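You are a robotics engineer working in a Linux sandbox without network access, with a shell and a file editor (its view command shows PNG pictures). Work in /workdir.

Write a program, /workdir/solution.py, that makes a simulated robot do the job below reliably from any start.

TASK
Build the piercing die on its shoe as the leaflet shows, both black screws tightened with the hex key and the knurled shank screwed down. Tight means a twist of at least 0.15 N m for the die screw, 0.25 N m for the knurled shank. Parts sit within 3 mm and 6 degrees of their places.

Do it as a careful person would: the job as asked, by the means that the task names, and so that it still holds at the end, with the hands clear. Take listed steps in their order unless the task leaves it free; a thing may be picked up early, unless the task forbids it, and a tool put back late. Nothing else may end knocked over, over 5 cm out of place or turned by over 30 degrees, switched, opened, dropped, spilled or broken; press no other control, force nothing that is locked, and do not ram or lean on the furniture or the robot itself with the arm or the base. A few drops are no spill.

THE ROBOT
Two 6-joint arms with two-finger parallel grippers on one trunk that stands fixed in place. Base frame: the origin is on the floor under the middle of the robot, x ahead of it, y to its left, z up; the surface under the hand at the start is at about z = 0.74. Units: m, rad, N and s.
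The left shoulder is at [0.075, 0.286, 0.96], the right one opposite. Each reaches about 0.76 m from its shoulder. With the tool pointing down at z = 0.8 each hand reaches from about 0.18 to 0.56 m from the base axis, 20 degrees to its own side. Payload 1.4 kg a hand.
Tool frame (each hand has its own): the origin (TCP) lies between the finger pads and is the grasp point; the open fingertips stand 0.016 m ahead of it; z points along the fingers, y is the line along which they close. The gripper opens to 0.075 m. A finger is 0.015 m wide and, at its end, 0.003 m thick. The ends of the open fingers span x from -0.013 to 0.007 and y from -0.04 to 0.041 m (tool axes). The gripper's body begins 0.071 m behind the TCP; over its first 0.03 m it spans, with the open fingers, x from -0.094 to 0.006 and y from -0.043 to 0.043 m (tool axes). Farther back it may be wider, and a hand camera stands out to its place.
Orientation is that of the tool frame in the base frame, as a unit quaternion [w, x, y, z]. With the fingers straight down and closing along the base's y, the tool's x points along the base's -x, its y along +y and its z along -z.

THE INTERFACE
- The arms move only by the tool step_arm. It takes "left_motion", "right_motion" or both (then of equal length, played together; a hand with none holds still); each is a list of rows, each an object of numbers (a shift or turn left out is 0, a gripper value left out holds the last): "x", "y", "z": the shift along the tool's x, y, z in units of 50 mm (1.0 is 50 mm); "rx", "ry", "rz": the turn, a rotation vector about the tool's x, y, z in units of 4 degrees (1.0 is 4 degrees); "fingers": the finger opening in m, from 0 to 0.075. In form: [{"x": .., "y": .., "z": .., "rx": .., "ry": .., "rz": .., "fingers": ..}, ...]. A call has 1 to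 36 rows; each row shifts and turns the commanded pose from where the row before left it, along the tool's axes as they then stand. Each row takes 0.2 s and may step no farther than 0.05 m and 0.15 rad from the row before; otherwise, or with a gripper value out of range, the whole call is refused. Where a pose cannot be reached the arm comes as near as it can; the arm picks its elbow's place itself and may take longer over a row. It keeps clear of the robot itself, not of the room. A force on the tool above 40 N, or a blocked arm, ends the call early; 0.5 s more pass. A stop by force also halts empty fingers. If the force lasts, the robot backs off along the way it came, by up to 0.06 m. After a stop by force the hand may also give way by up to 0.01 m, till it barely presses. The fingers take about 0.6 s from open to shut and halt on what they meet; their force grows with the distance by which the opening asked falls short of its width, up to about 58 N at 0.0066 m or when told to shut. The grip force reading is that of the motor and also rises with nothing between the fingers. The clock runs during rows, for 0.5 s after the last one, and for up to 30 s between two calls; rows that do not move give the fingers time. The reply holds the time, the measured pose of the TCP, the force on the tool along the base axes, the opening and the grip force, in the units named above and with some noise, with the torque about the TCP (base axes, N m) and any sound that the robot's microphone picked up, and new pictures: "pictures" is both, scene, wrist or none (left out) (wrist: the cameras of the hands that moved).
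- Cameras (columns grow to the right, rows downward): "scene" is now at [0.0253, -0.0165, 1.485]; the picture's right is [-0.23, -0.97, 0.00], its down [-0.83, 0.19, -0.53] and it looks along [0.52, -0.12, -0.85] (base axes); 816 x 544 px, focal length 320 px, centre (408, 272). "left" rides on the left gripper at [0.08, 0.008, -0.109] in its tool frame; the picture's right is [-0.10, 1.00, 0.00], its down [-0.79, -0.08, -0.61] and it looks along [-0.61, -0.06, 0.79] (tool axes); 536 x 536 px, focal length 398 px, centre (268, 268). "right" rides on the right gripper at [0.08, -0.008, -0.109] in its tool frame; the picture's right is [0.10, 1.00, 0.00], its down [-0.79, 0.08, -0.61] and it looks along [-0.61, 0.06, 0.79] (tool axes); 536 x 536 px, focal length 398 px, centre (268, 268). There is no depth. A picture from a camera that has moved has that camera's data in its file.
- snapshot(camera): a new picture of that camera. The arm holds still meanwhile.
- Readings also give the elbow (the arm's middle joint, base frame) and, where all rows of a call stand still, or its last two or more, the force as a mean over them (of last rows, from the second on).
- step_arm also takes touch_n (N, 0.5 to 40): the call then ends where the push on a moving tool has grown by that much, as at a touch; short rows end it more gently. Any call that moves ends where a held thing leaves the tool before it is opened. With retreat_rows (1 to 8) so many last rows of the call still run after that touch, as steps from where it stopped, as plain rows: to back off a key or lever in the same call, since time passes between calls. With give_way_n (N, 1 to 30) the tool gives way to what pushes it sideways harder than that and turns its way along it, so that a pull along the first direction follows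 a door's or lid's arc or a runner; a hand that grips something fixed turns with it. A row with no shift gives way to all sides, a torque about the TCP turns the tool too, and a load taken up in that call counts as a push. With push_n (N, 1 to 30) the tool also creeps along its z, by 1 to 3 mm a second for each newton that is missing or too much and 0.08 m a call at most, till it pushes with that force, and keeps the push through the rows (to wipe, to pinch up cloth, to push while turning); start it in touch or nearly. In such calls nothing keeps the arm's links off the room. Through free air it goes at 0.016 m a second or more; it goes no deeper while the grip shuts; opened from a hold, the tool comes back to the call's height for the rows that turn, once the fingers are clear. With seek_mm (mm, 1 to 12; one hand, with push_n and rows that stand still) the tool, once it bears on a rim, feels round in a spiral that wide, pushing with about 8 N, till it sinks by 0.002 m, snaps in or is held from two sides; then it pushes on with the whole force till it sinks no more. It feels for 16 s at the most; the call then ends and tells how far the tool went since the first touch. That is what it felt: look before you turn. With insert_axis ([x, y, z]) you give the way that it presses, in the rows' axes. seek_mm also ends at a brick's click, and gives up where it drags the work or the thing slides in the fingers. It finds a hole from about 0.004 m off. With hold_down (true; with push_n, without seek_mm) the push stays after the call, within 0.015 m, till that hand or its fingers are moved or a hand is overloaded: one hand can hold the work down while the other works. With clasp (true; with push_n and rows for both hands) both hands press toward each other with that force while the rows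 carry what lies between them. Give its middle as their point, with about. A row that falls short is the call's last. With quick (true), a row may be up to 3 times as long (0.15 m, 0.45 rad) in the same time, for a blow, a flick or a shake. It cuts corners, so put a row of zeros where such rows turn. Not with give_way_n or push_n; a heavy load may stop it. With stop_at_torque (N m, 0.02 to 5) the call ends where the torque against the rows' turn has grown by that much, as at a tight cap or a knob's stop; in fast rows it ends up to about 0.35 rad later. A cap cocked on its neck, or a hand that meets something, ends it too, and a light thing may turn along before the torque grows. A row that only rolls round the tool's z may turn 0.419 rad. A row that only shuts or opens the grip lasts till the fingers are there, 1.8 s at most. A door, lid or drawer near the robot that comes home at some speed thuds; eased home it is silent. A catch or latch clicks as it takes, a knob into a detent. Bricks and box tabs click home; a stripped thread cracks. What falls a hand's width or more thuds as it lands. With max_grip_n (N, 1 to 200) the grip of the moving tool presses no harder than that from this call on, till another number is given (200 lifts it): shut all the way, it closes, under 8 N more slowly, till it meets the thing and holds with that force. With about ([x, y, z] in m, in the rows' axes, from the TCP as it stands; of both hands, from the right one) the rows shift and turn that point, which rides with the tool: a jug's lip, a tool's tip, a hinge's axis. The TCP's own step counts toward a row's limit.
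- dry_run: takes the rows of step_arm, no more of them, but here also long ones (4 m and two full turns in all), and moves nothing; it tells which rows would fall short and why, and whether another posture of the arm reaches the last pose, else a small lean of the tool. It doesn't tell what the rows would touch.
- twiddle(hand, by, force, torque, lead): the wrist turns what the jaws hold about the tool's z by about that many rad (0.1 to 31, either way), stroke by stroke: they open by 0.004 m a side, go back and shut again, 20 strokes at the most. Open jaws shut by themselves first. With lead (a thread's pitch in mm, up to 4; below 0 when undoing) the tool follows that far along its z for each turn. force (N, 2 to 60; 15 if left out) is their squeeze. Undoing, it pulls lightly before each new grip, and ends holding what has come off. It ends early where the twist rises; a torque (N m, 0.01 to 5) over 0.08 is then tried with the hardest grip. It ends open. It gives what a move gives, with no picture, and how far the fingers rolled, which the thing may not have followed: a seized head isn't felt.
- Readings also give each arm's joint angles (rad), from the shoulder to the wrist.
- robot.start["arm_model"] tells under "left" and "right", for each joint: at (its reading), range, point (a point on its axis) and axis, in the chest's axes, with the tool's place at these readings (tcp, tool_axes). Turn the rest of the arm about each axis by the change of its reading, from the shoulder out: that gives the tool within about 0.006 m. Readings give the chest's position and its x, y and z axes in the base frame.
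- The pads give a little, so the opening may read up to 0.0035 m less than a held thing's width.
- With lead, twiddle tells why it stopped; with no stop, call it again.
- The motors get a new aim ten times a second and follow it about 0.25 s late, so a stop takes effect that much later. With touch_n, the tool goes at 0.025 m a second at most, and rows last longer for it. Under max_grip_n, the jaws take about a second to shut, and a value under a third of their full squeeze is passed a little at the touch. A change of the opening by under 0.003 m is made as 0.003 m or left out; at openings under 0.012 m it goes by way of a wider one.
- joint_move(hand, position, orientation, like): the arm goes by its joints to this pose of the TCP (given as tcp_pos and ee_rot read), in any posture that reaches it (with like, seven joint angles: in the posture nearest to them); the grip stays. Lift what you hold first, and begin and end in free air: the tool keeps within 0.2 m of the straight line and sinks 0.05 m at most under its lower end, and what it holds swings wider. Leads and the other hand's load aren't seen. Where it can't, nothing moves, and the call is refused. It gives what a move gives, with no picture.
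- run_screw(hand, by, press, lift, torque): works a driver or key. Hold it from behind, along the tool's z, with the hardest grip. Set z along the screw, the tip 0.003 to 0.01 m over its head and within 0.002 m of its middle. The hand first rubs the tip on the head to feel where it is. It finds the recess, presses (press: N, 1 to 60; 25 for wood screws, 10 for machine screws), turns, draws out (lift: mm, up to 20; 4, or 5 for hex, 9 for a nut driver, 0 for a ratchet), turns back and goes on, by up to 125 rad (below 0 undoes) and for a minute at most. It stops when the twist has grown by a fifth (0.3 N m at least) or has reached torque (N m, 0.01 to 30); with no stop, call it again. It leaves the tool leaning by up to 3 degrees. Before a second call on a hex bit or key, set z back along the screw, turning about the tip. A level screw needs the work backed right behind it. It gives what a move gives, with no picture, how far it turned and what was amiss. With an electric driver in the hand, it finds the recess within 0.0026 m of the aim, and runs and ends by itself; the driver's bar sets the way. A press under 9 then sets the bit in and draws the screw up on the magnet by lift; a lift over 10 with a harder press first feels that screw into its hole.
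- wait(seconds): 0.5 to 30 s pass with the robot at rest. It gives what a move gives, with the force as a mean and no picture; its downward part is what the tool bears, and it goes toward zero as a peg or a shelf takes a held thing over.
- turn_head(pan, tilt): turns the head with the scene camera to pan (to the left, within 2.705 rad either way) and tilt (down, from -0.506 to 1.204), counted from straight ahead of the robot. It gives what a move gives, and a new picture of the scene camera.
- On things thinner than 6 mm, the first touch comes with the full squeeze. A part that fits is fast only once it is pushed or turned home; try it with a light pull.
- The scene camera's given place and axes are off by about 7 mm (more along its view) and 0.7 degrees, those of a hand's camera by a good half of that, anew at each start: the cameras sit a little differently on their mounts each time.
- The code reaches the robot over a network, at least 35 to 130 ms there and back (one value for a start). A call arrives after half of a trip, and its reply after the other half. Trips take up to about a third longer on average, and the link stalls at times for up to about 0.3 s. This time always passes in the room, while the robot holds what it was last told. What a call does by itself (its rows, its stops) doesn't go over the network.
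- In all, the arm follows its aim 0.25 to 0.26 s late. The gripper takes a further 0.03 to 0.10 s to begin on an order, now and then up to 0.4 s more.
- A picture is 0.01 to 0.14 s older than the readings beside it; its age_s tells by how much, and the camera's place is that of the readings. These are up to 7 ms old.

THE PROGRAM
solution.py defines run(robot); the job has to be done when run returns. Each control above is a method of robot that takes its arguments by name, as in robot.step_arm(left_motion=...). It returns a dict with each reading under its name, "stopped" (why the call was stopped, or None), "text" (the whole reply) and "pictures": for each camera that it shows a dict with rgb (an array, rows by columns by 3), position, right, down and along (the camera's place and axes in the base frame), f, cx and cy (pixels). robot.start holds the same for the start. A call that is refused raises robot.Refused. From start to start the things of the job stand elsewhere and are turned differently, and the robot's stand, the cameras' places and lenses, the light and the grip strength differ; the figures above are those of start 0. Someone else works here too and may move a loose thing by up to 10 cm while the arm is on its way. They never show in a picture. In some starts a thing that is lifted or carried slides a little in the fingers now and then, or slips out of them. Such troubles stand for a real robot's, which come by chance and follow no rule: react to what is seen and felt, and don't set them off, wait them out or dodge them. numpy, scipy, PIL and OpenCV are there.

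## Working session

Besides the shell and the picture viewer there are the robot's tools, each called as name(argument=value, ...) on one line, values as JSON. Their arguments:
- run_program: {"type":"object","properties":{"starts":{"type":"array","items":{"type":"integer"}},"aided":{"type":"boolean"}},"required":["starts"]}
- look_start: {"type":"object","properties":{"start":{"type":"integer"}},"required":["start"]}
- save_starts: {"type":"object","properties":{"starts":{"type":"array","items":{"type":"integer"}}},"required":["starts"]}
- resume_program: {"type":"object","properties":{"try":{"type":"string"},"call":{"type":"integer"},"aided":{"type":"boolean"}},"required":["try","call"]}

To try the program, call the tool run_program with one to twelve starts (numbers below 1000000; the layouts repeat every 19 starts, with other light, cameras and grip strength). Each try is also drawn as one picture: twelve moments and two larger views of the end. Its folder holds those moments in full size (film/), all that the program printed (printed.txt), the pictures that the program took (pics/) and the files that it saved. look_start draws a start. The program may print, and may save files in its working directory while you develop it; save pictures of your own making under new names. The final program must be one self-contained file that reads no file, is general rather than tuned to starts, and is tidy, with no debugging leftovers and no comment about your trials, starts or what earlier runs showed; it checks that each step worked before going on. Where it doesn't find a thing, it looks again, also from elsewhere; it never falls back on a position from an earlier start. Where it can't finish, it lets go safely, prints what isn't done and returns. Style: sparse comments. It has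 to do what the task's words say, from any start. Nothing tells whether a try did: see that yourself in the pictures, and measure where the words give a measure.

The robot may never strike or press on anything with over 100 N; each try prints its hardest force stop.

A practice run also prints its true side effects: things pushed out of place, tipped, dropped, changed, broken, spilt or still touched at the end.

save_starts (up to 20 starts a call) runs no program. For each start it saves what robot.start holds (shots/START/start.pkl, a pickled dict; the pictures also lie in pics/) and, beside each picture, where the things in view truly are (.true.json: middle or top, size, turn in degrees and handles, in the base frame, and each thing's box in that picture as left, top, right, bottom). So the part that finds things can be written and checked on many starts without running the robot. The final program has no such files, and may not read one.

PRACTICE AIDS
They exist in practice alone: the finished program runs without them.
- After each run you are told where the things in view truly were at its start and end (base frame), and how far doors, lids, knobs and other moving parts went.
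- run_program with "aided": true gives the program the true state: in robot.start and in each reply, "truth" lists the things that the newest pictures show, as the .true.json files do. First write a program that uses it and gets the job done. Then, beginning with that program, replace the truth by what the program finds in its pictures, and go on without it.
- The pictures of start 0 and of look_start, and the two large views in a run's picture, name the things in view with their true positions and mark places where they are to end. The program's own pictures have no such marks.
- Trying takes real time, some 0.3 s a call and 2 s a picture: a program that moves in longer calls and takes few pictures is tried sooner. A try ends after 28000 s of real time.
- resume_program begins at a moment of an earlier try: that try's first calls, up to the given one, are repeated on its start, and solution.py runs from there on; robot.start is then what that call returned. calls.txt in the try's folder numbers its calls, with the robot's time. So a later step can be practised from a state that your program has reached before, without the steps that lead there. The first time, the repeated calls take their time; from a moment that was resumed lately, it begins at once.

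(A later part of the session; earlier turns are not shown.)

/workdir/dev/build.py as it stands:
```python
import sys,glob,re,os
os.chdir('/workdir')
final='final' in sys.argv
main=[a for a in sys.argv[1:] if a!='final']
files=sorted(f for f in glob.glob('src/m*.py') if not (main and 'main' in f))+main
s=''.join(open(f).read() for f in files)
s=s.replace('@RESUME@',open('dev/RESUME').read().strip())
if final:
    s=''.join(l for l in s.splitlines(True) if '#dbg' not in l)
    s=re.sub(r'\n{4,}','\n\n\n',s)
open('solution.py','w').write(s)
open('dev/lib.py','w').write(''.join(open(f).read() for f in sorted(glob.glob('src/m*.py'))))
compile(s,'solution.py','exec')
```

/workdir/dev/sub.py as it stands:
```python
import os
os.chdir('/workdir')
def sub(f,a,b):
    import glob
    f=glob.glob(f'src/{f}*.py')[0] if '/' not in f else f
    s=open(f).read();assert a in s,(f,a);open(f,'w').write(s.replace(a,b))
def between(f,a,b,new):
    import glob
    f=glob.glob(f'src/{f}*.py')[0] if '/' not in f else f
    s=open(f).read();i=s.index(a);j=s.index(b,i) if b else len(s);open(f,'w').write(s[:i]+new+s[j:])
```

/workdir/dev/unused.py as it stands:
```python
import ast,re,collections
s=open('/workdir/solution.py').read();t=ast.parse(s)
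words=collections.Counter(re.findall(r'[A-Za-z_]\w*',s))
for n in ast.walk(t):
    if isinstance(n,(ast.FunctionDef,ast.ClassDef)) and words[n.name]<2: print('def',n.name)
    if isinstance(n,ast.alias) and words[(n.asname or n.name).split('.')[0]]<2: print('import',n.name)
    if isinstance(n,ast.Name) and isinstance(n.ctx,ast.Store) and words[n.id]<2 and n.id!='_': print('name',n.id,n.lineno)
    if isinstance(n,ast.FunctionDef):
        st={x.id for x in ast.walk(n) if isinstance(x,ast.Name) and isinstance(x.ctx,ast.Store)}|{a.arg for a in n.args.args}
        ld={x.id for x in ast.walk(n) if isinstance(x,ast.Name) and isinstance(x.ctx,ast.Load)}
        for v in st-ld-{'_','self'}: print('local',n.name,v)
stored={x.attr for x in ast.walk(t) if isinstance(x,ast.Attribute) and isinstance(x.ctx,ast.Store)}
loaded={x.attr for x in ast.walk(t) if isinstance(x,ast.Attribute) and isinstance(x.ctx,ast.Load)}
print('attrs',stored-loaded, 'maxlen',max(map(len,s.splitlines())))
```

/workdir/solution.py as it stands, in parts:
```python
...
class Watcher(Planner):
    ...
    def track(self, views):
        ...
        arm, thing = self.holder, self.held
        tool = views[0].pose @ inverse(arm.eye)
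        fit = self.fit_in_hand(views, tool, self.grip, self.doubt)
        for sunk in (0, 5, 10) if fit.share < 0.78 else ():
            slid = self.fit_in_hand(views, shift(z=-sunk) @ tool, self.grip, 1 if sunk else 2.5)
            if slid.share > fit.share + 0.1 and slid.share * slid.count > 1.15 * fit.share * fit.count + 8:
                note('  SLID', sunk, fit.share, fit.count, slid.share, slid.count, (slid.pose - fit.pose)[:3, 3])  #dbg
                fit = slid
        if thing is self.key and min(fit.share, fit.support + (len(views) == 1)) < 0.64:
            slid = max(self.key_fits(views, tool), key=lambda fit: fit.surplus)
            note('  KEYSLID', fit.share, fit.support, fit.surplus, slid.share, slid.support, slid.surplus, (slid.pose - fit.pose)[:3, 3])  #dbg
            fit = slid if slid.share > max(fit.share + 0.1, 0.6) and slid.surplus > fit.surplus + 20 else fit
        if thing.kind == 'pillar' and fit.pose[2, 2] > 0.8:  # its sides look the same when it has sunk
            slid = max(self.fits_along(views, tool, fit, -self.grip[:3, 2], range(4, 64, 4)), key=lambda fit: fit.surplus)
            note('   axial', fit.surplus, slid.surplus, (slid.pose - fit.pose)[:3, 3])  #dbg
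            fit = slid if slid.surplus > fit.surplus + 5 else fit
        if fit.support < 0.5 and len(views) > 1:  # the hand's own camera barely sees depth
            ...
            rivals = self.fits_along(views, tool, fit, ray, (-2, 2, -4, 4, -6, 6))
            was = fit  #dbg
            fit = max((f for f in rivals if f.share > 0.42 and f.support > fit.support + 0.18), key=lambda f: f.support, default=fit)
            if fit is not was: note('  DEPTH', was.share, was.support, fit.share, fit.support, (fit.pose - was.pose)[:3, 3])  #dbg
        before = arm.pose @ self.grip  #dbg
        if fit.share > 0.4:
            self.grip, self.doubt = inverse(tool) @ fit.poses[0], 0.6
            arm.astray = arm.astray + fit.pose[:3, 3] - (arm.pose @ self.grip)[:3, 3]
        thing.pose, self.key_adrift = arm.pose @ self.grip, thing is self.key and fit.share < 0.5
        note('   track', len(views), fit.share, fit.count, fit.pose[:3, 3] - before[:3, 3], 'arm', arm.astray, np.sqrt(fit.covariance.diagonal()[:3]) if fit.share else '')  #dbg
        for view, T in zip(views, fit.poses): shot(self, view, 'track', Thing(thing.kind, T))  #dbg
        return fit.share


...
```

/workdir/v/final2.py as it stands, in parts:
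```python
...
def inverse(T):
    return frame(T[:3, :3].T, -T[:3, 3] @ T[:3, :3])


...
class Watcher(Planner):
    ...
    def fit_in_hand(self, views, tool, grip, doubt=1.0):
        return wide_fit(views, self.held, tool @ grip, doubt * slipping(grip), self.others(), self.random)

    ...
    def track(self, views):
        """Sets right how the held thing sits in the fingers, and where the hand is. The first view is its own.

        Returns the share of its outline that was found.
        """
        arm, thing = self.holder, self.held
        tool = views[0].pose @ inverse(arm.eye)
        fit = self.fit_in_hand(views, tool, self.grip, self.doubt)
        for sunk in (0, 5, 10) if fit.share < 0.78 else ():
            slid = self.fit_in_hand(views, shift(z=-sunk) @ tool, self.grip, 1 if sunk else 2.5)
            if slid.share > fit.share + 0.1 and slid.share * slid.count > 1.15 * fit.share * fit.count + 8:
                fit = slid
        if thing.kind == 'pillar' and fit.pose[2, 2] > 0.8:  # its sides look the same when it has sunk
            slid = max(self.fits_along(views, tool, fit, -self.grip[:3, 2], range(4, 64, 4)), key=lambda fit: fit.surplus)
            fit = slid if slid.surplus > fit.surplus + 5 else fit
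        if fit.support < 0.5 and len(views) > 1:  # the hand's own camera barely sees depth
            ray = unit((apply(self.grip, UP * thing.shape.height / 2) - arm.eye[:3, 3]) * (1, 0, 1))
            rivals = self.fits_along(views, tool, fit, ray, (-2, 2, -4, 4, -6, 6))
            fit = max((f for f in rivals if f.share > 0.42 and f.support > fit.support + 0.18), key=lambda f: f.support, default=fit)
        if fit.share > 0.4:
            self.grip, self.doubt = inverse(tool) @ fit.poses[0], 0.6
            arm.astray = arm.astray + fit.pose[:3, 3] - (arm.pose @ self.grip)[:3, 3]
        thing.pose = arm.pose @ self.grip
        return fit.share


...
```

View /workdir/v/b.png

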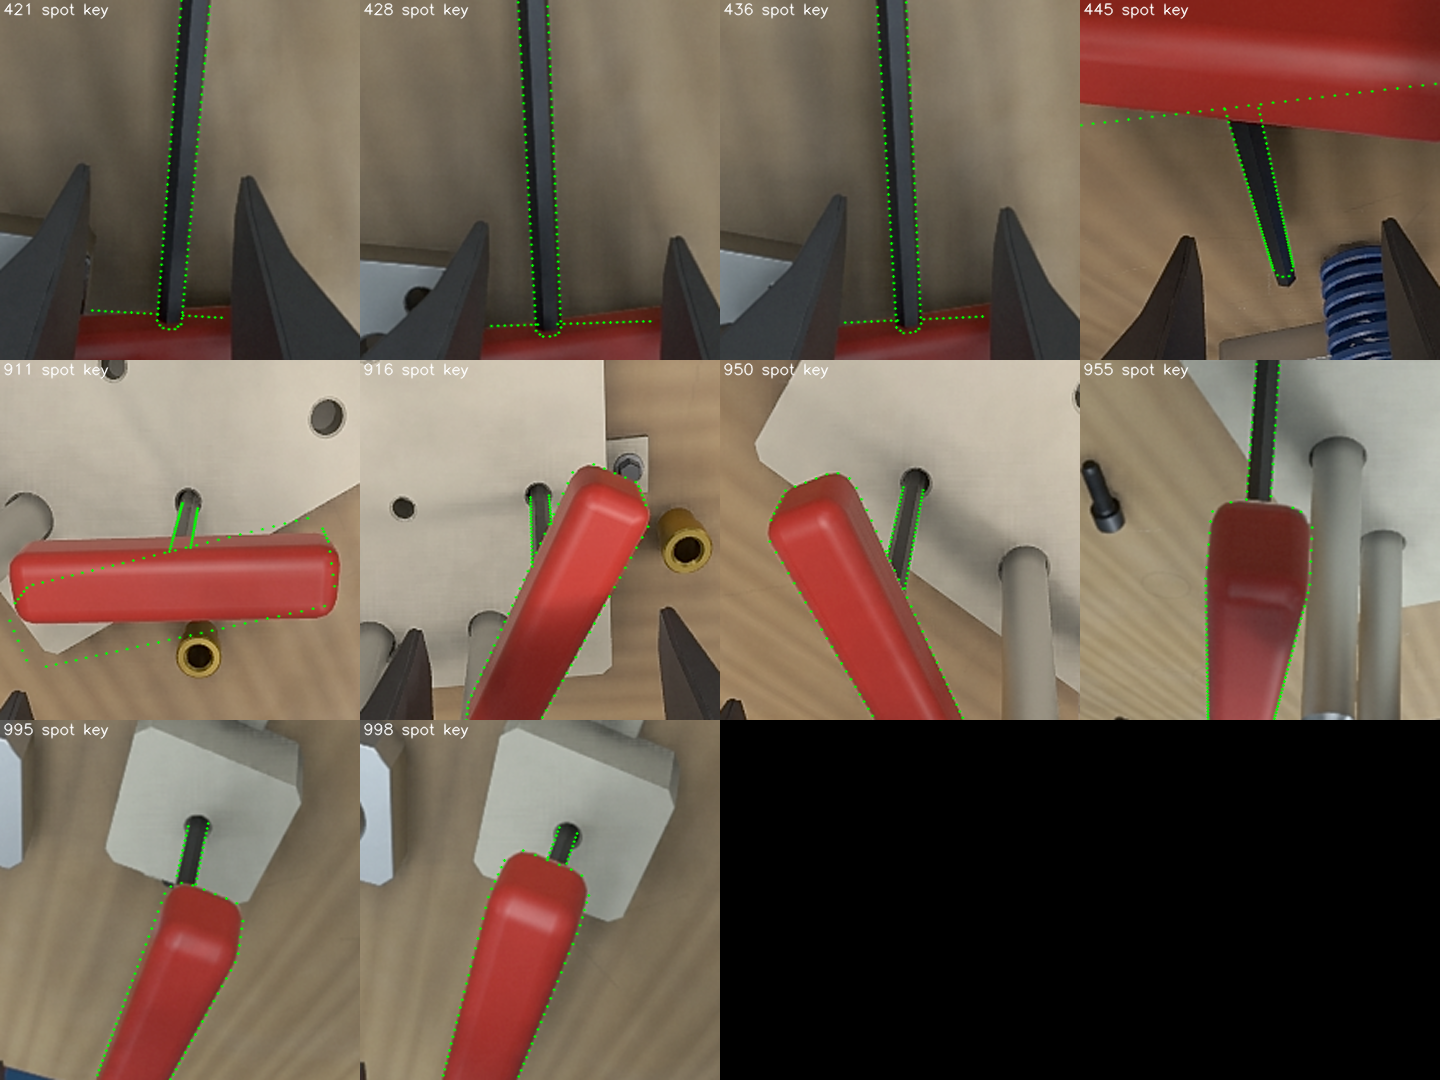

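```bash
cd /workdir; export OMP_NUM_THREADS=1; PYTHONPATH=dev python - <<'E'
from sub import *
sub('m8_',"""        if thing is self.key and min(fit.share, fit.support + (len(views) == 1)) < 0.64:""","""        if by_handle and min(fit.share, fit.support if views[1:] else 1) < 0.64:""")
sub('m8_',"""        tool = views[0].pose @ inverse(arm.eye)
        fit = self.fit_in_hand(views, tool, self.grip, self.doubt)
""","""        tool, by_handle = views[0].pose @ inverse(arm.eye), thing is self.key and self.clamp > 12
        fit = self.fit_in_hand(views, tool, self.grip, self.doubt)
""")
sub('m8_',"arm.pose @ self.grip, thing is self.key and fit.share < 0.5","arm.pose @ self.grip, by_handle and fit.share < 0.5")
E
python dev/build.py final; python dev/unused.py; python -m pyflakes solution.py 2>/dev/null; wc solution.py; grep -n "open(\|pickle\|note(\|dbg\|truth" solution.py; diff v/final2.py solution.py; cp solution.py v/final3.py; rm -rf v/src_final3; cp -r src v/src_final3; cat dev/RESUME
```

```text
def run
attrs set() maxlen 141
  2626  16510 134509 solution.py
1079c1079,1080
<         pose = thing.pose @ shift(z=thing.shape.height) @ rot_x(np.pi) if stands else about(thing.middle, np.pi) @ thing.pose
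---
>         pivot = apply(thing.pose, thing.shape.solids[-1].pose[:3, 3]) if thing.kind == 'key' else thing.middle
>         pose = thing.pose @ shift(z=thing.shape.height) @ rot_x(np.pi) if stands else about(pivot, np.pi) @ thing.pose
1204c1205,1206
<         self.holder, self.held, self.grip, self.clamp, self.doubt = None, None, np.eye(4), 0.0, 1.0
---
>         self.holder, self.held, self.grip, self.clamp = None, None, np.eye(4), 0.0
>         self.doubt, self.key_adrift = 1.0, False
1925a1928,1933
>     def key_fits(self, views, tool):
>         """Fits of the key from where it may have slid along its handle and swung between the fingers."""
>         pinch = shift(*KEY_PINCH)
>         return [self.fit_in_hand(views, tool, pinch @ rot_y(rad(swing)) @ inverse(pinch) @ self.grip @ shift(slide), 2.0)
>                 for swing, slide in product(range(-84, 85, 12), range(-30, 31, 15))]
> 
1932c1940
<         tool = views[0].pose @ inverse(arm.eye)
---
>         tool, by_handle = views[0].pose @ inverse(arm.eye), thing is self.key and self.clamp > 12
1937a1946,1948
>         if by_handle and min(fit.share, fit.support if views[1:] else 1) < 0.64:
>             slid = max(self.key_fits(views, tool), key=lambda fit: fit.surplus)
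>             fit = slid if slid.share > max(fit.share + 0.1, 0.6) and slid.surplus > fit.surplus + 20 else fit
1948c1959
<         thing.pose = arm.pose @ self.grip
---
>         thing.pose, self.key_adrift = arm.pose @ self.grip, by_handle and fit.share < 0.5
2085c2096
<         self.grip, self.doubt = twist(slip) @ inverse(hold.pose), 1.0
---
>         self.grip, self.doubt, self.key_adrift = twist(slip) @ inverse(hold.pose), 1.0, False
2114c2125
<             if self.track(self.observe(arm, vantages, seat)) < 0.33 and attempt > 2:
---
>             if self.track(self.observe(arm, vantages, seat)) < 0.33 and attempt > 2 or self.key_adrift:
2135c2146,2147
<         if foot[2] > (-13 if kind == 'key' else -4) or norm(foot[:2]) > (1.8 if kind == 'shank' else 3 if foot[2] > -7 else 7):
---
>         play = 1.8 if kind == 'shank' else 3 if foot[2] > -7 else 7
>         if foot[2] > (-13 if kind == 'key' else -4) or norm(foot[:2]) > play or self.key_adrift:
2172c2184,2185
<             self.land(stance)
---
>             with suppress(Trouble if seat.topples else ()):
>                 self.land(stance)
2192c2205,2206
<         rest = shift(*-rest[:2, 3], -apply(rest, thing.shape.vertices)[:, 2].min()) @ rest
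---
>         rests = [shift(*-T[:2, 3], -apply(T, thing.shape.vertices)[:, 2].min()) @ T
>                  for T in ([rest, arm.pose @ self.grip] if thing is self.key else [rest])]
2203c2217,2218
<         tool = max((flat(x, y, rad(yaw)) @ rest @ hold.pose for x, y in self.free_places(thing, 12) for yaw in range(0, 360, 15)), key=ease)
---
>         choices = product(self.free_places(thing, 12), range(0, 360, 15), rests)
>         tool = max((flat(*place, rad(yaw)) @ T @ hold.pose for place, yaw, T in choices), key=ease)
2206c2221
<         self.set_down(Stance(Seat(tool @ self.grip), arm, hold, tool, 40, 0, opening, 0))
---
>         self.set_down(Stance(Seat(tool @ self.grip, topples=thing is self.key), arm, hold, tool, 40, 0, opening, 0))
2333a2349,2350
>             if not self.held or self.key_adrift:
>                 return
2340,2341d2356
<             if not self.held:
<                 return
2358c2373
<         share = self.track(self.observe(self.holder, vantages, seat))
---
>         self.track(self.observe(self.holder, vantages, seat))
2361c2376
<         if share < 0.4 or abs(slip[0]) > 16 or abs(slip[2] - 3) > 9 or tilt > rad(12):
---
>         if self.key_adrift or abs(slip[0]) > 16 or abs(slip[2] - 3) > 9 or tilt > rad(12):
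2460c2475
<         if self.held and not self.origin.skew:
---
>         if self.held and not self.origin.skew and not self.key_adrift:
```

run_program(starts=[151,152,153,154,155,156,157,158,159,160])

```text
start 151: the program ran to its end; ended at 2319 s after 1807 calls; force stops 0; side effects: none; picture: runs/077_start151/film.png
truly, at the start (base frame, m): dowel pin middle [0.396, -0.004, 0.757], turned 12.0 degrees; die button middle [0.303, -0.122, 0.752], turned -85.0 degrees; die spring middle [0.534, -0.398, 0.765], turned -158.0 degrees; guide bush middle [0.455, -0.292, 0.753], turned 52.0 degrees; punch middle [0.576, 0.289, 0.764], turned 38.0 degrees; guide pillar middle [0.493, 0.17, 0.801], turned -90.0 degrees; dowel pin middle [0.377, -0.047, 0.757], turned 161.0 degrees; die button middle [0.571, 0.059, 0.752], turned 93.0 degrees; die spring middle [0.365, -0.19, 0.765], turned -118.0 degrees; guide bush middle [0.577, -0.279, 0.753], turned -179.0 degrees; punch middle [0.354, -0.128, 0.764], turned 166.0 degrees; die block middle [0.569, -0.175, 0.748], turned 116.0 degrees; punch plate middle [0.353, -0.496, 0.749], turned -130.0 degrees; die screw middle [0.286, 0.223, 0.745], turned -125.0 degrees; die screw middle [0.377, 0.063, 0.745], turned 3.0 degrees; knurled shank middle [0.571, -0.008, 0.759], turned 133.0 degrees
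truly, at the end (base frame, m): guide pillar middle [0.458, -0.052, 0.8], turned -87.0 degrees; die spring middle [0.458, -0.052, 0.79], turned 154.0 degrees; guide bush middle [0.457, -0.168, 0.829], turned 131.0 degrees; guide pillar middle [0.457, -0.168, 0.8], turned -168.0 degrees; dowel pin middle [0.44, -0.133, 0.763], turned 177.0 degrees; die spring middle [0.457, -0.169, 0.79], turned -119.0 degrees; guide bush middle [0.458, -0.052, 0.829], turned -142.0 degrees; die block middle [0.458, -0.11, 0.773], turned 90.0 degrees; punch plate middle [0.457, -0.11, 0.824], turned -90.0 degrees; die screw middle [0.44, -0.087, 0.774], turned 95.0 degrees; knurled shank middle [0.457, -0.11, 0.859], turned 170.0 degrees
Mishap: the screw sits askew in the fingers.
The die is built.

start 152: the program ran to its end; ended at 2672 s after 2063 calls; force stops 0; side effects: none; picture: runs/077_start152/film.png
truly, at the start (base frame, m): guide pillar middle [0.543, 0.17, 0.801], turned -90.0 degrees; dowel pin middle [0.351, 0.018, 0.757], turned 85.0 degrees; die button middle [0.639, 0.057, 0.752], turned 127.0 degrees; die spring middle [0.608, -0.252, 0.765], turned 170.0 degrees; guide bush middle [0.384, -0.483, 0.753], turned 12.0 degrees; punch middle [0.46, -0.041, 0.764], turned 135.0 degrees; guide pillar middle [0.543, 0.12, 0.801], turned -90.0 degrees; dowel pin middle [0.64, -0.068, 0.757], turned 45.0 degrees; die button middle [0.355, 0.138, 0.752], turned -172.0 degrees; die spring middle [0.368, -0.235, 0.765], turned -133.0 degrees; guide bush middle [0.41, -0.542, 0.753], turned 16.0 degrees; punch middle [0.495, 0.293, 0.764], turned -67.0 degrees; die block middle [0.561, -0.335, 0.748], turned -111.0 degrees; punch plate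 middle [0.39, -0.366, 0.749], turned 92.0 degrees; die screw middle [0.377, 0.073, 0.745], turned -111.0 degrees; die screw middle [0.359, -0.143, 0.745], turned -143.0 degrees
truly, at the end (base frame, m): guide pillar middle [0.508, -0.102, 0.8], turned -91.0 degrees; die spring middle [0.509, -0.102, 0.79], turned -160.0 degrees; guide bush middle [0.508, -0.103, 0.829], turned 99.0 degrees; guide pillar middle [0.508, -0.219, 0.8], turned 179.0 degrees; die spring middle [0.508, -0.219, 0.79], turned 150.0 degrees; guide bush middle [0.509, -0.219, 0.829], turned -114.0 degrees; die block middle [0.508, -0.16, 0.773], turned 90.0 degrees; punch plate middle [0.509, -0.161, 0.824], turned 90.0 degrees; knurled shank middle [0.509, -0.161, 0.859], turned 122.0 degrees
The die is built.

start 153: the program ran to its end; ended at 2346 s after 1733 calls; force stops 0; side effects: none; picture: runs/077_start153/film.png
truly, at the start (base frame, m): guide pillar middle [0.493, 0.22, 0.801], turned -90.0 degrees; dowel pin middle [0.571, 0.049, 0.757], turned -74.0 degrees; die button middle [0.655, 0.178, 0.752], turned 39.0 degrees; die spring middle [0.592, -0.161, 0.765], turned 62.0 degrees; punch middle [0.355, -0.022, 0.764], turned 161.0 degrees; guide pillar middle [0.493, 0.17, 0.801], turned -90.0 degrees; dowel pin middle [0.605, 0.137, 0.757], turned 37.0 degrees; die button middle [0.375, 0.023, 0.752], turned -173.0 degrees; die spring middle [0.535, -0.288, 0.765], turned 70.0 degrees; guide bush middle [0.48, -0.378, 0.753], turned -77.0 degrees; punch middle [0.273, -0.118, 0.764], turned -120.0 degrees; die block middle [0.356, -0.33, 0.748], turned 153.0 degrees; punch plate middle [0.361, -0.175, 0.749], turned 80.0 degrees; die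 screw middle [0.599, -0.094, 0.745], turned 7.0 degrees; die screw middle [0.57, 0.097, 0.745], turned -115.0 degrees; knurled shank middle [0.651, 0.09, 0.759], turned 116.0 degrees
truly, at the end (base frame, m): guide pillar middle [0.459, -0.052, 0.8], turned -90.0 degrees; die spring middle [0.459, -0.052, 0.79], turned 77.0 degrees; guide bush middle [0.459, -0.052, 0.829], turned -141.0 degrees; guide pillar middle [0.458, -0.168, 0.8], turned -167.0 degrees; die spring middle [0.458, -0.168, 0.79], turned 157.0 degrees; guide bush middle [0.459, -0.168, 0.829], turned -18.0 degrees; die block middle [0.458, -0.11, 0.773], turned -90.0 degrees; punch plate middle [0.459, -0.11, 0.824], turned 90.0 degrees; die screw middle [0.44, -0.087, 0.774], turned 126.0 degrees; knurled shank middle [0.459, -0.11, 0.859], turned 91.0 degrees
The die is built.

start 154: the program ran to its end; ended at 2738 s after 1924 calls; force stops 0; side effects: none; picture: runs/077_start154/film.png
truly, at the start (base frame, m): guide pillar middle [0.393, 0.32, 0.801], turned -90.0 degrees; dowel pin middle [0.231, 0.273, 0.757], turned 53.0 degrees; die button middle [0.361, 0.134, 0.749], turned 57.0 degrees; die spring middle [0.341, -0.324, 0.765], turned -91.0 degrees; guide bush middle [0.2, -0.126, 0.753], turned 93.0 degrees; punch middle [0.542, 0.072, 0.764], turned -108.0 degrees; guide pillar middle [0.393, 0.27, 0.801], turned -90.0 degrees; dowel pin middle [0.272, -0.043, 0.757], turned 32.0 degrees; die button middle [0.365, 0.4, 0.752], turned 60.0 degrees; die spring middle [0.524, -0.286, 0.765], turned -66.0 degrees; guide bush middle [0.491, -0.109, 0.753], turned 75.0 degrees; punch middle [0.415, 0.008, 0.764], turned -28.0 degrees; die block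 middle [0.395, -0.191, 0.748], turned -29.0 degrees; punch plate middle [0.331, -0.423, 0.749], turned -174.0 degrees; die screw middle [0.237, -0.056, 0.745], turned -50.0 degrees; die screw middle [0.496, 0.273, 0.745], turned -112.0 degrees
truly, at the end (base frame, m): guide pillar middle [0.359, 0.048, 0.8], turned -90.0 degrees; die spring middle [0.358, -0.068, 0.79], turned -151.0 degrees; guide bush middle [0.359, 0.048, 0.829], turned 156.0 degrees; guide pillar middle [0.358, -0.068, 0.8], turned -59.0 degrees; die spring middle [0.359, 0.048, 0.79], turned -21.0 degrees; guide bush middle [0.359, -0.068, 0.829], turned -90.0 degrees; die block middle [0.358, -0.009, 0.773], turned 90.0 degrees; punch plate middle [0.359, -0.01, 0.824], turned -90.0 degrees; die screw middle [0.34, 0.013, 0.774], turned 96.0 degrees; knurled shank middle [0.359, -0.01, 0.859], turned -39.0 degrees; red hex key middle [0.465, -0.388, 0.805], turned -89.0 degrees
Mishap: the shank slipped out of the fingers.
Mishap: the shank slipped out of the fingers.
The die is built.

start 155: the program ran to its end; ended at 3132 s after 2132 calls; force stops 0; side effects: none; picture: runs/077_start155/film.png
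truly, at the start (base frame, m): guide pillar middle [0.443, 0.22, 0.801], turned -90.0 degrees; dowel pin middle [0.214, -0.033, 0.757], turned 19.0 degrees; die button middle [0.27, 0.173, 0.752], turned 64.0 degrees; die spring middle [0.275, -0.344, 0.765], turned 85.0 degrees; guide bush middle [0.586, -0.533, 0.753], turned -84.0 degrees; punch middle [0.564, -0.084, 0.764], turned 45.0 degrees; guide pillar middle [0.443, 0.17, 0.801], turned -90.0 degrees; dowel pin middle [0.381, 0.31, 0.757], turned 160.0 degrees; die button middle [0.482, -0.001, 0.752], turned -92.0 degrees; die spring middle [0.339, -0.284, 0.765], turned -128.0 degrees; guide bush middle [0.527, -0.191, 0.753], turned -89.0 degrees; punch middle [0.564, -0.021, 0.764], turned 122.0 degrees; die block middle [0.297, -0.119, 0.748], turned 11.0 degrees; punch plate middle [0.38, -0.488, 0.749], turned 91.0 degrees; die screw middle [0.441, 0.336, 0.745], turned 40.0 degrees; die screw middle [0.516, -0.066, 0.745], turned -145.0 degrees
truly, at the end (base frame, m): guide pillar middle [0.408, -0.168, 0.8], turned -77.0 degrees; die spring middle [0.407, -0.168, 0.79], turned 38.0 degrees; guide bush middle [0.407, -0.051, 0.829], turned -22.0 degrees; guide pillar middle [0.408, -0.052, 0.8], turned -89.0 degrees; dowel pin middle [0.39, -0.133, 0.763], turned 171.0 degrees; die spring middle [0.408, -0.052, 0.79], turned -99.0 degrees; guide bush middle [0.407, -0.167, 0.829], turned 83.0 degrees; die block middle [0.408, -0.11, 0.773], turned 90.0 degrees; punch plate middle [0.407, -0.109, 0.824], turned -90.0 degrees; die screw middle [0.39, -0.087, 0.774], turned 180.0 degrees; knurled shank middle [0.407, -0.109, 0.859], turned 172.0 degrees; red hex key middle [0.518, -0.49,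 0.805], turned -90.0 degrees
Mishap: the pin did not come between the fingers.
Mishap: the pin lies otherwise than it seemed.
Mishap: the pin lies too close to something.
Mishap: the pin is not where it was.
Mishap: the punch is not where it was.
The die is built.

start 156: the program ran to its end; ended at 2811 s after 2218 calls; force stops 0; side effects: none; picture: runs/077_start156/film.png
truly, at the start (base frame, m): dowel pin middle [0.36, 0.018, 0.757], turned 19.0 degrees; die button middle [0.666, 0.149, 0.752], turned -165.0 degrees; die spring middle [0.569, -0.287, 0.765], turned 66.0 degrees; guide bush middle [0.504, -0.299, 0.753], turned 91.0 degrees; punch middle [0.314, -0.094, 0.764], turned -107.0 degrees; guide pillar middle [0.493, 0.17, 0.801], turned -90.0 degrees; dowel pin middle [0.577, 0.118, 0.757], turned -4.0 degrees; die button middle [0.272, -0.011, 0.752], turned 10.0 degrees; die spring middle [0.627, -0.001, 0.765], turned -157.0 degrees; punch middle [0.547, -0.051, 0.764], turned 103.0 degrees; die block middle [0.393, -0.288, 0.748], turned 119.0 degrees; punch plate middle [0.405, -0.465, 0.749], turned -74.0 degrees; die screw middle [0.342, -0.04, 0.745], turned 161.0 degrees; die screw middle [0.533, 0.017, 0.745], turned 152.0 degrees; knurled shank middle [0.304, -0.141, 0.759], turned 68.0 degrees; red hex key middle [0.568, -0.49, 0.805], turned -90.0 degrees
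truly, at the end (base frame, m): guide pillar middle [0.458, -0.052, 0.8], turned -90.0 degrees; die button middle [0.458, -0.098, 0.778], turned 125.0 degrees; die spring middle [0.457, -0.169, 0.79], turned 97.0 degrees; guide bush middle [0.457, -0.169, 0.829], turned 123.0 degrees; punch middle [0.457, -0.123, 0.819], turned 178.0 degrees; guide pillar middle [0.457, -0.169, 0.8], turned -168.0 degrees; dowel pin middle [0.476, -0.087, 0.762], turned -51.0 degrees; die button middle [0.458, -0.123, 0.778], turned -82.0 degrees; die spring middle [0.459, -0.052, 0.79], turned 142.0 degrees; guide bush middle [0.458, -0.052, 0.829], turned 172.0 degrees; punch middle [0.457, -0.098, 0.819], turned 164.0 degrees; die block middle [0.458, -0.11, 0.773], turned -90.0 degrees; punch plate middle [0.457, -0.111, 0.824], turned -90.0 degrees; die screw middle [0.44, -0.087, 0.774], turned 96.0 degrees; die screw middle [0.476, -0.133, 0.774], turned 160.0 degrees; knurled shank middle [0.457, -0.111, 0.859], turned -113.0 degrees
Mishap: the screw slipped out of the fingers.
Mishap: the screw slipped out of the fingers.
Mishap: the key has slipped in the fingers.
Mishap: the plate slipped out of the fingers.
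Mishap: the right hand lands on something.
The die is built.

start 157: the program ran to its end; ended at 2089 s after 1556 calls; force stops 0; side effects: none; picture: runs/077_start157/film.png
truly, at the start (base frame, m): guide pillar middle [0.443, 0.22, 0.801], turned -90.0 degrees; dowel pin middle [0.268, -0.089, 0.757], turned 175.0 degrees; die button middle [0.256, 0.218, 0.752], turned 31.0 degrees; die spring middle [0.432, -0.527, 0.765], turned -177.0 degrees; guide bush middle [0.504, -0.3, 0.753], turned -120.0 degrees; punch middle [0.506, 0.082, 0.764], turned -141.0 degrees; guide pillar middle [0.443, 0.17, 0.801], turned -90.0 degrees; dowel pin middle [0.328, -0.005, 0.757], turned -52.0 degrees; die button middle [0.292, -0.011, 0.752], turned 174.0 degrees; die spring middle [0.284, -0.247, 0.765], turned -157.0 degrees; guide bush middle [0.357, -0.277, 0.753], turned -104.0 degrees; punch middle [0.605, 0.206, 0.764], turned 135.0 degrees; die block middle [0.488, -0.389, 0.748], turned 161.0 degrees; punch plate middle [0.327, -0.341, 0.749], turned -3.0 degrees; die screw middle [0.511, 0.158, 0.745], turned -147.0 degrees; die screw middle [0.52, 0.02, 0.745], turned -23.0 degrees
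truly, at the end (base frame, m): guide pillar middle [0.407, -0.168, 0.8], turned -79.0 degrees; die spring middle [0.407, -0.168, 0.79], turned -102.0 degrees; guide bush middle [0.407, -0.052, 0.829], turned -67.0 degrees; guide pillar middle [0.408, -0.052, 0.8], turned -90.0 degrees; die spring middle [0.408, -0.052, 0.79], turned -37.0 degrees; guide bush middle [0.407, -0.168, 0.829], turned 171.0 degrees; die block middle [0.408, -0.11, 0.773], turned -90.0 degrees; punch plate middle [0.407, -0.11, 0.824], turned 90.0 degrees; die screw middle [0.39, -0.087, 0.774], turned 117.0 degrees; knurled shank middle [0.407, -0.11, 0.859], turned 173.0 degrees; red hex key middle [0.517, -0.49, 0.805], turned -91.0 degrees
The die is built.

start 158: the program ran to its end; ended at 2373 s after 1905 calls; force stops 0; side effects: none; picture: runs/077_start158/film.png
truly, at the start (base frame, m): guide pillar middle [0.543, 0.27, 0.801], turned -90.0 degrees; dowel pin middle [0.603, 0.152, 0.757], turned 38.0 degrees; die button middle [0.339, 0.273, 0.752], turned -14.0 degrees; die spring middle [0.474, -0.257, 0.765], turned -132.0 degrees; guide bush middle [0.628, -0.336, 0.753], turned 16.0 degrees; punch middle [0.405, 0.367, 0.764], turned -26.0 degrees; guide pillar middle [0.543, 0.22, 0.801], turned -90.0 degrees; dowel pin middle [0.429, 0.021, 0.757], turned 0.0 degrees; die button middle [0.73, 0.242, 0.752], turned 157.0 degrees; die spring middle [0.609, -0.072, 0.765], turned -179.0 degrees; guide bush middle [0.415, -0.262, 0.753], turned 161.0 degrees; punch middle [0.541, -0.199, 0.764], turned 98.0 degrees; die block middle [0.629, 0.057, 0.748], turned -148.0 degrees; punch plate middle [0.466, -0.541, 0.749], turned -8.0 degrees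; die screw middle [0.334, 0.219, 0.745], turned -16.0 degrees; die screw middle [0.346, 0.116, 0.745], turned 129.0 degrees
truly, at the end (base frame, m): guide pillar middle [0.509, -0.002, 0.8], turned -76.0 degrees; die button middle [0.508, -0.072, 0.778], turned -135.0 degrees; die spring middle [0.508, -0.118, 0.79], turned -119.0 degrees; guide bush middle [0.509, -0.002, 0.829], turned 53.0 degrees; punch middle [0.509, -0.047, 0.819], turned -147.0 degrees; guide pillar middle [0.509, -0.118, 0.8], turned 178.0 degrees; dowel pin middle [0.49, -0.083, 0.762], turned -14.0 degrees; die button middle [0.508, -0.047, 0.778], turned 96.0 degrees; die spring middle [0.509, -0.001, 0.79], turned -150.0 degrees; guide bush middle [0.509, -0.118, 0.829], turned 24.0 degrees; punch middle [0.509, -0.072, 0.819], turned -38.0 degrees; die block middle [0.508, -0.06, 0.773], turned -90.0 degrees; punch plate middle [0.509, -0.06, 0.824], turned 90.0 degrees; die screw middle [0.49, -0.037, 0.774], turned 100.0 degrees; knurled shank middle [0.509, -0.06, 0.859], turned 172.0 degrees
The die is built.

start 159: the program ran to its end; ended at 2378 s after 1715 calls; force stops 0; side effects: none; picture: runs/077_start159/film.png
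truly, at the start (base frame, m): guide pillar middle [0.493, 0.22, 0.801], turned -90.0 degrees; dowel pin middle [0.679, 0.254, 0.757], turned 27.0 degrees; die button middle [0.355, -0.011, 0.752], turned 60.0 degrees; die spring middle [0.543, -0.247, 0.765], turned 82.0 degrees; punch middle [0.592, 0.055, 0.764], turned 88.0 degrees; guide pillar middle [0.493, 0.17, 0.801], turned -90.0 degrees; dowel pin middle [0.675, 0.124, 0.757], turned -64.0 degrees; die button middle [0.302, -0.008, 0.752], turned -31.0 degrees; die spring middle [0.53, -0.324, 0.765], turned 108.0 degrees; guide bush middle [0.474, -0.432, 0.753], turned 7.0 degrees; punch middle [0.55, -0.174, 0.764], turned 139.0 degrees; die block middle [0.322, -0.142, 0.748], turned -55.0 degrees; punch plate middle [0.342, -0.385, 0.749], turned -119.0 degrees; die screw middle [0.315, 0.245, 0.745], turned -135.0 degrees; die screw middle [0.555, 0.019, 0.745], turned 98.0 degrees; knurled shank middle [0.509, 0.326, 0.759], turned -160.0 degrees
truly, at the end (base frame, m): guide pillar middle [0.458, -0.052, 0.8], turned -92.0 degrees; dowel pin middle [0.44, -0.133, 0.762], turned -17.0 degrees; die spring middle [0.458, -0.052, 0.79], turned 108.0 degrees; guide bush middle [0.458, -0.052, 0.829], turned -94.0 degrees; guide pillar middle [0.457, -0.168, 0.8], turned -166.0 degrees; die spring middle [0.457, -0.168, 0.79], turned -165.0 degrees; guide bush middle [0.457, -0.168, 0.829], turned 65.0 degrees; die block middle [0.458, -0.11, 0.773], turned 90.0 degrees; punch plate middle [0.457, -0.11, 0.824], turned -90.0 degrees; die screw middle [0.44, -0.087, 0.774], turned 106.0 degrees; knurled shank middle [0.457, -0.11, 0.859], turned 163.0 degrees; red hex key middle [0.564, -0.49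, 0.805], turned -81.0 degrees
Mishap: the screw lies otherwise than it seemed.
The die is built.

start 160: the program ran to its end; ended at 2961 s after 2187 calls; force stops 0; side effects: none; picture: runs/077_start160/film.png
truly, at the start (base frame, m): guide pillar middle [0.493, 0.32, 0.801], turned -90.0 degrees; dowel pin middle [0.578, 0.172, 0.757], turned -164.0 degrees; die button middle [0.311, 0.144, 0.752], turned 121.0 degrees; die spring middle [0.607, -0.239, 0.765], turned 77.0 degrees; guide bush middle [0.518, -0.176, 0.753], turned -167.0 degrees; punch middle [0.601, 0.295, 0.764], turned -117.0 degrees; guide pillar middle [0.493, 0.27, 0.801], turned -90.0 degrees; dowel pin middle [0.329, 0.372, 0.757], turned 111.0 degrees; die button middle [0.54, 0.021, 0.752], turned 141.0 degrees; die spring middle [0.589, -0.068, 0.765], turned 34.0 degrees; guide bush middle [0.616, -0.126, 0.753], turned 105.0 degrees; punch middle [0.446, -0.161, 0.764], turned 142.0 degrees; die block middle [0.349, -0.155, 0.748], turned 166.0 degrees; punch plate middle [0.458, -0.31, 0.749], turned 104.0 degrees; die screw middle [0.285, 0.324, 0.745], turned -95.0 degrees; die screw middle [0.286, 0.267, 0.745], turned 93.0 degrees
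truly, at the end (base frame, m): guide pillar middle [0.458, 0.048, 0.8], turned -133.0 degrees; die spring middle [0.458, -0.068, 0.79], turned 93.0 degrees; guide bush middle [0.459, -0.068, 0.829], turned -173.0 degrees; guide pillar middle [0.458, -0.068, 0.8], turned -78.0 degrees; die button middle [0.458, 0.002, 0.778], turned 83.0 degrees; die spring middle [0.459, 0.049, 0.79], turned 54.0 degrees; guide bush middle [0.458, 0.049, 0.829], turned 140.0 degrees; punch middle [0.458, -0.022, 0.819], turned -5.0 degrees; die block middle [0.458, -0.01, 0.773], turned -90.0 degrees; punch plate middle [0.459, -0.009, 0.824], turned -90.0 degrees; die screw middle [0.44, 0.013, 0.774], turned 160.0 degrees; knurled shank middle [0.459, -0.009, 0.859], turned -100.0 degrees
The die is built.
```

```bash
cd /workdir; cat dev/ends.py; python dev/ends.py '077*'; ls runs/077_start156 runs/077_start156/film; tail -5 runs/077_start156/calls.txt | cut -c1-300; cmp solution.py v/final3.py
```

```text
import glob,sys
from PIL import Image,ImageDraw
runs=[r for a in sys.argv[1:] for r in sorted(glob.glob('/workdir/runs/'+a))]
W=Image.new('RGB',(1440,360*((len(runs)+1)//2)))
for i,r in enumerate(runs):
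    f=sorted(glob.glob(r+'/film/*.png'))[-1]
    im=Image.open(f).crop((140,100,540,300)).resize((720,360),Image.LANCZOS)
    ImageDraw.Draw(im).text((4,4),r.split('/')[-1])
    W.paste(im,(720*(i%2),360*(i//2)))
W.save('/workdir/v/a.png')
runs/077_start156:
calls.txt
film
film.png
pics
printed.txt
solution.py

runs/077_start156/film:
00_0s.png
01_68s.png
02_119s.png
03_233s.png
04_502s.png
05_702s.png
06_972s.png
07_1198s.png
08_1640s.png
09_2245s.png
10_2489s.png
11_2811s.png
2214 2806.6 s joint_move
2215 2807.3 s step_arm
2216 2807.4 s snapshot
2217 2808.2 s step_arm
2218 2811.2 s step_arm
```

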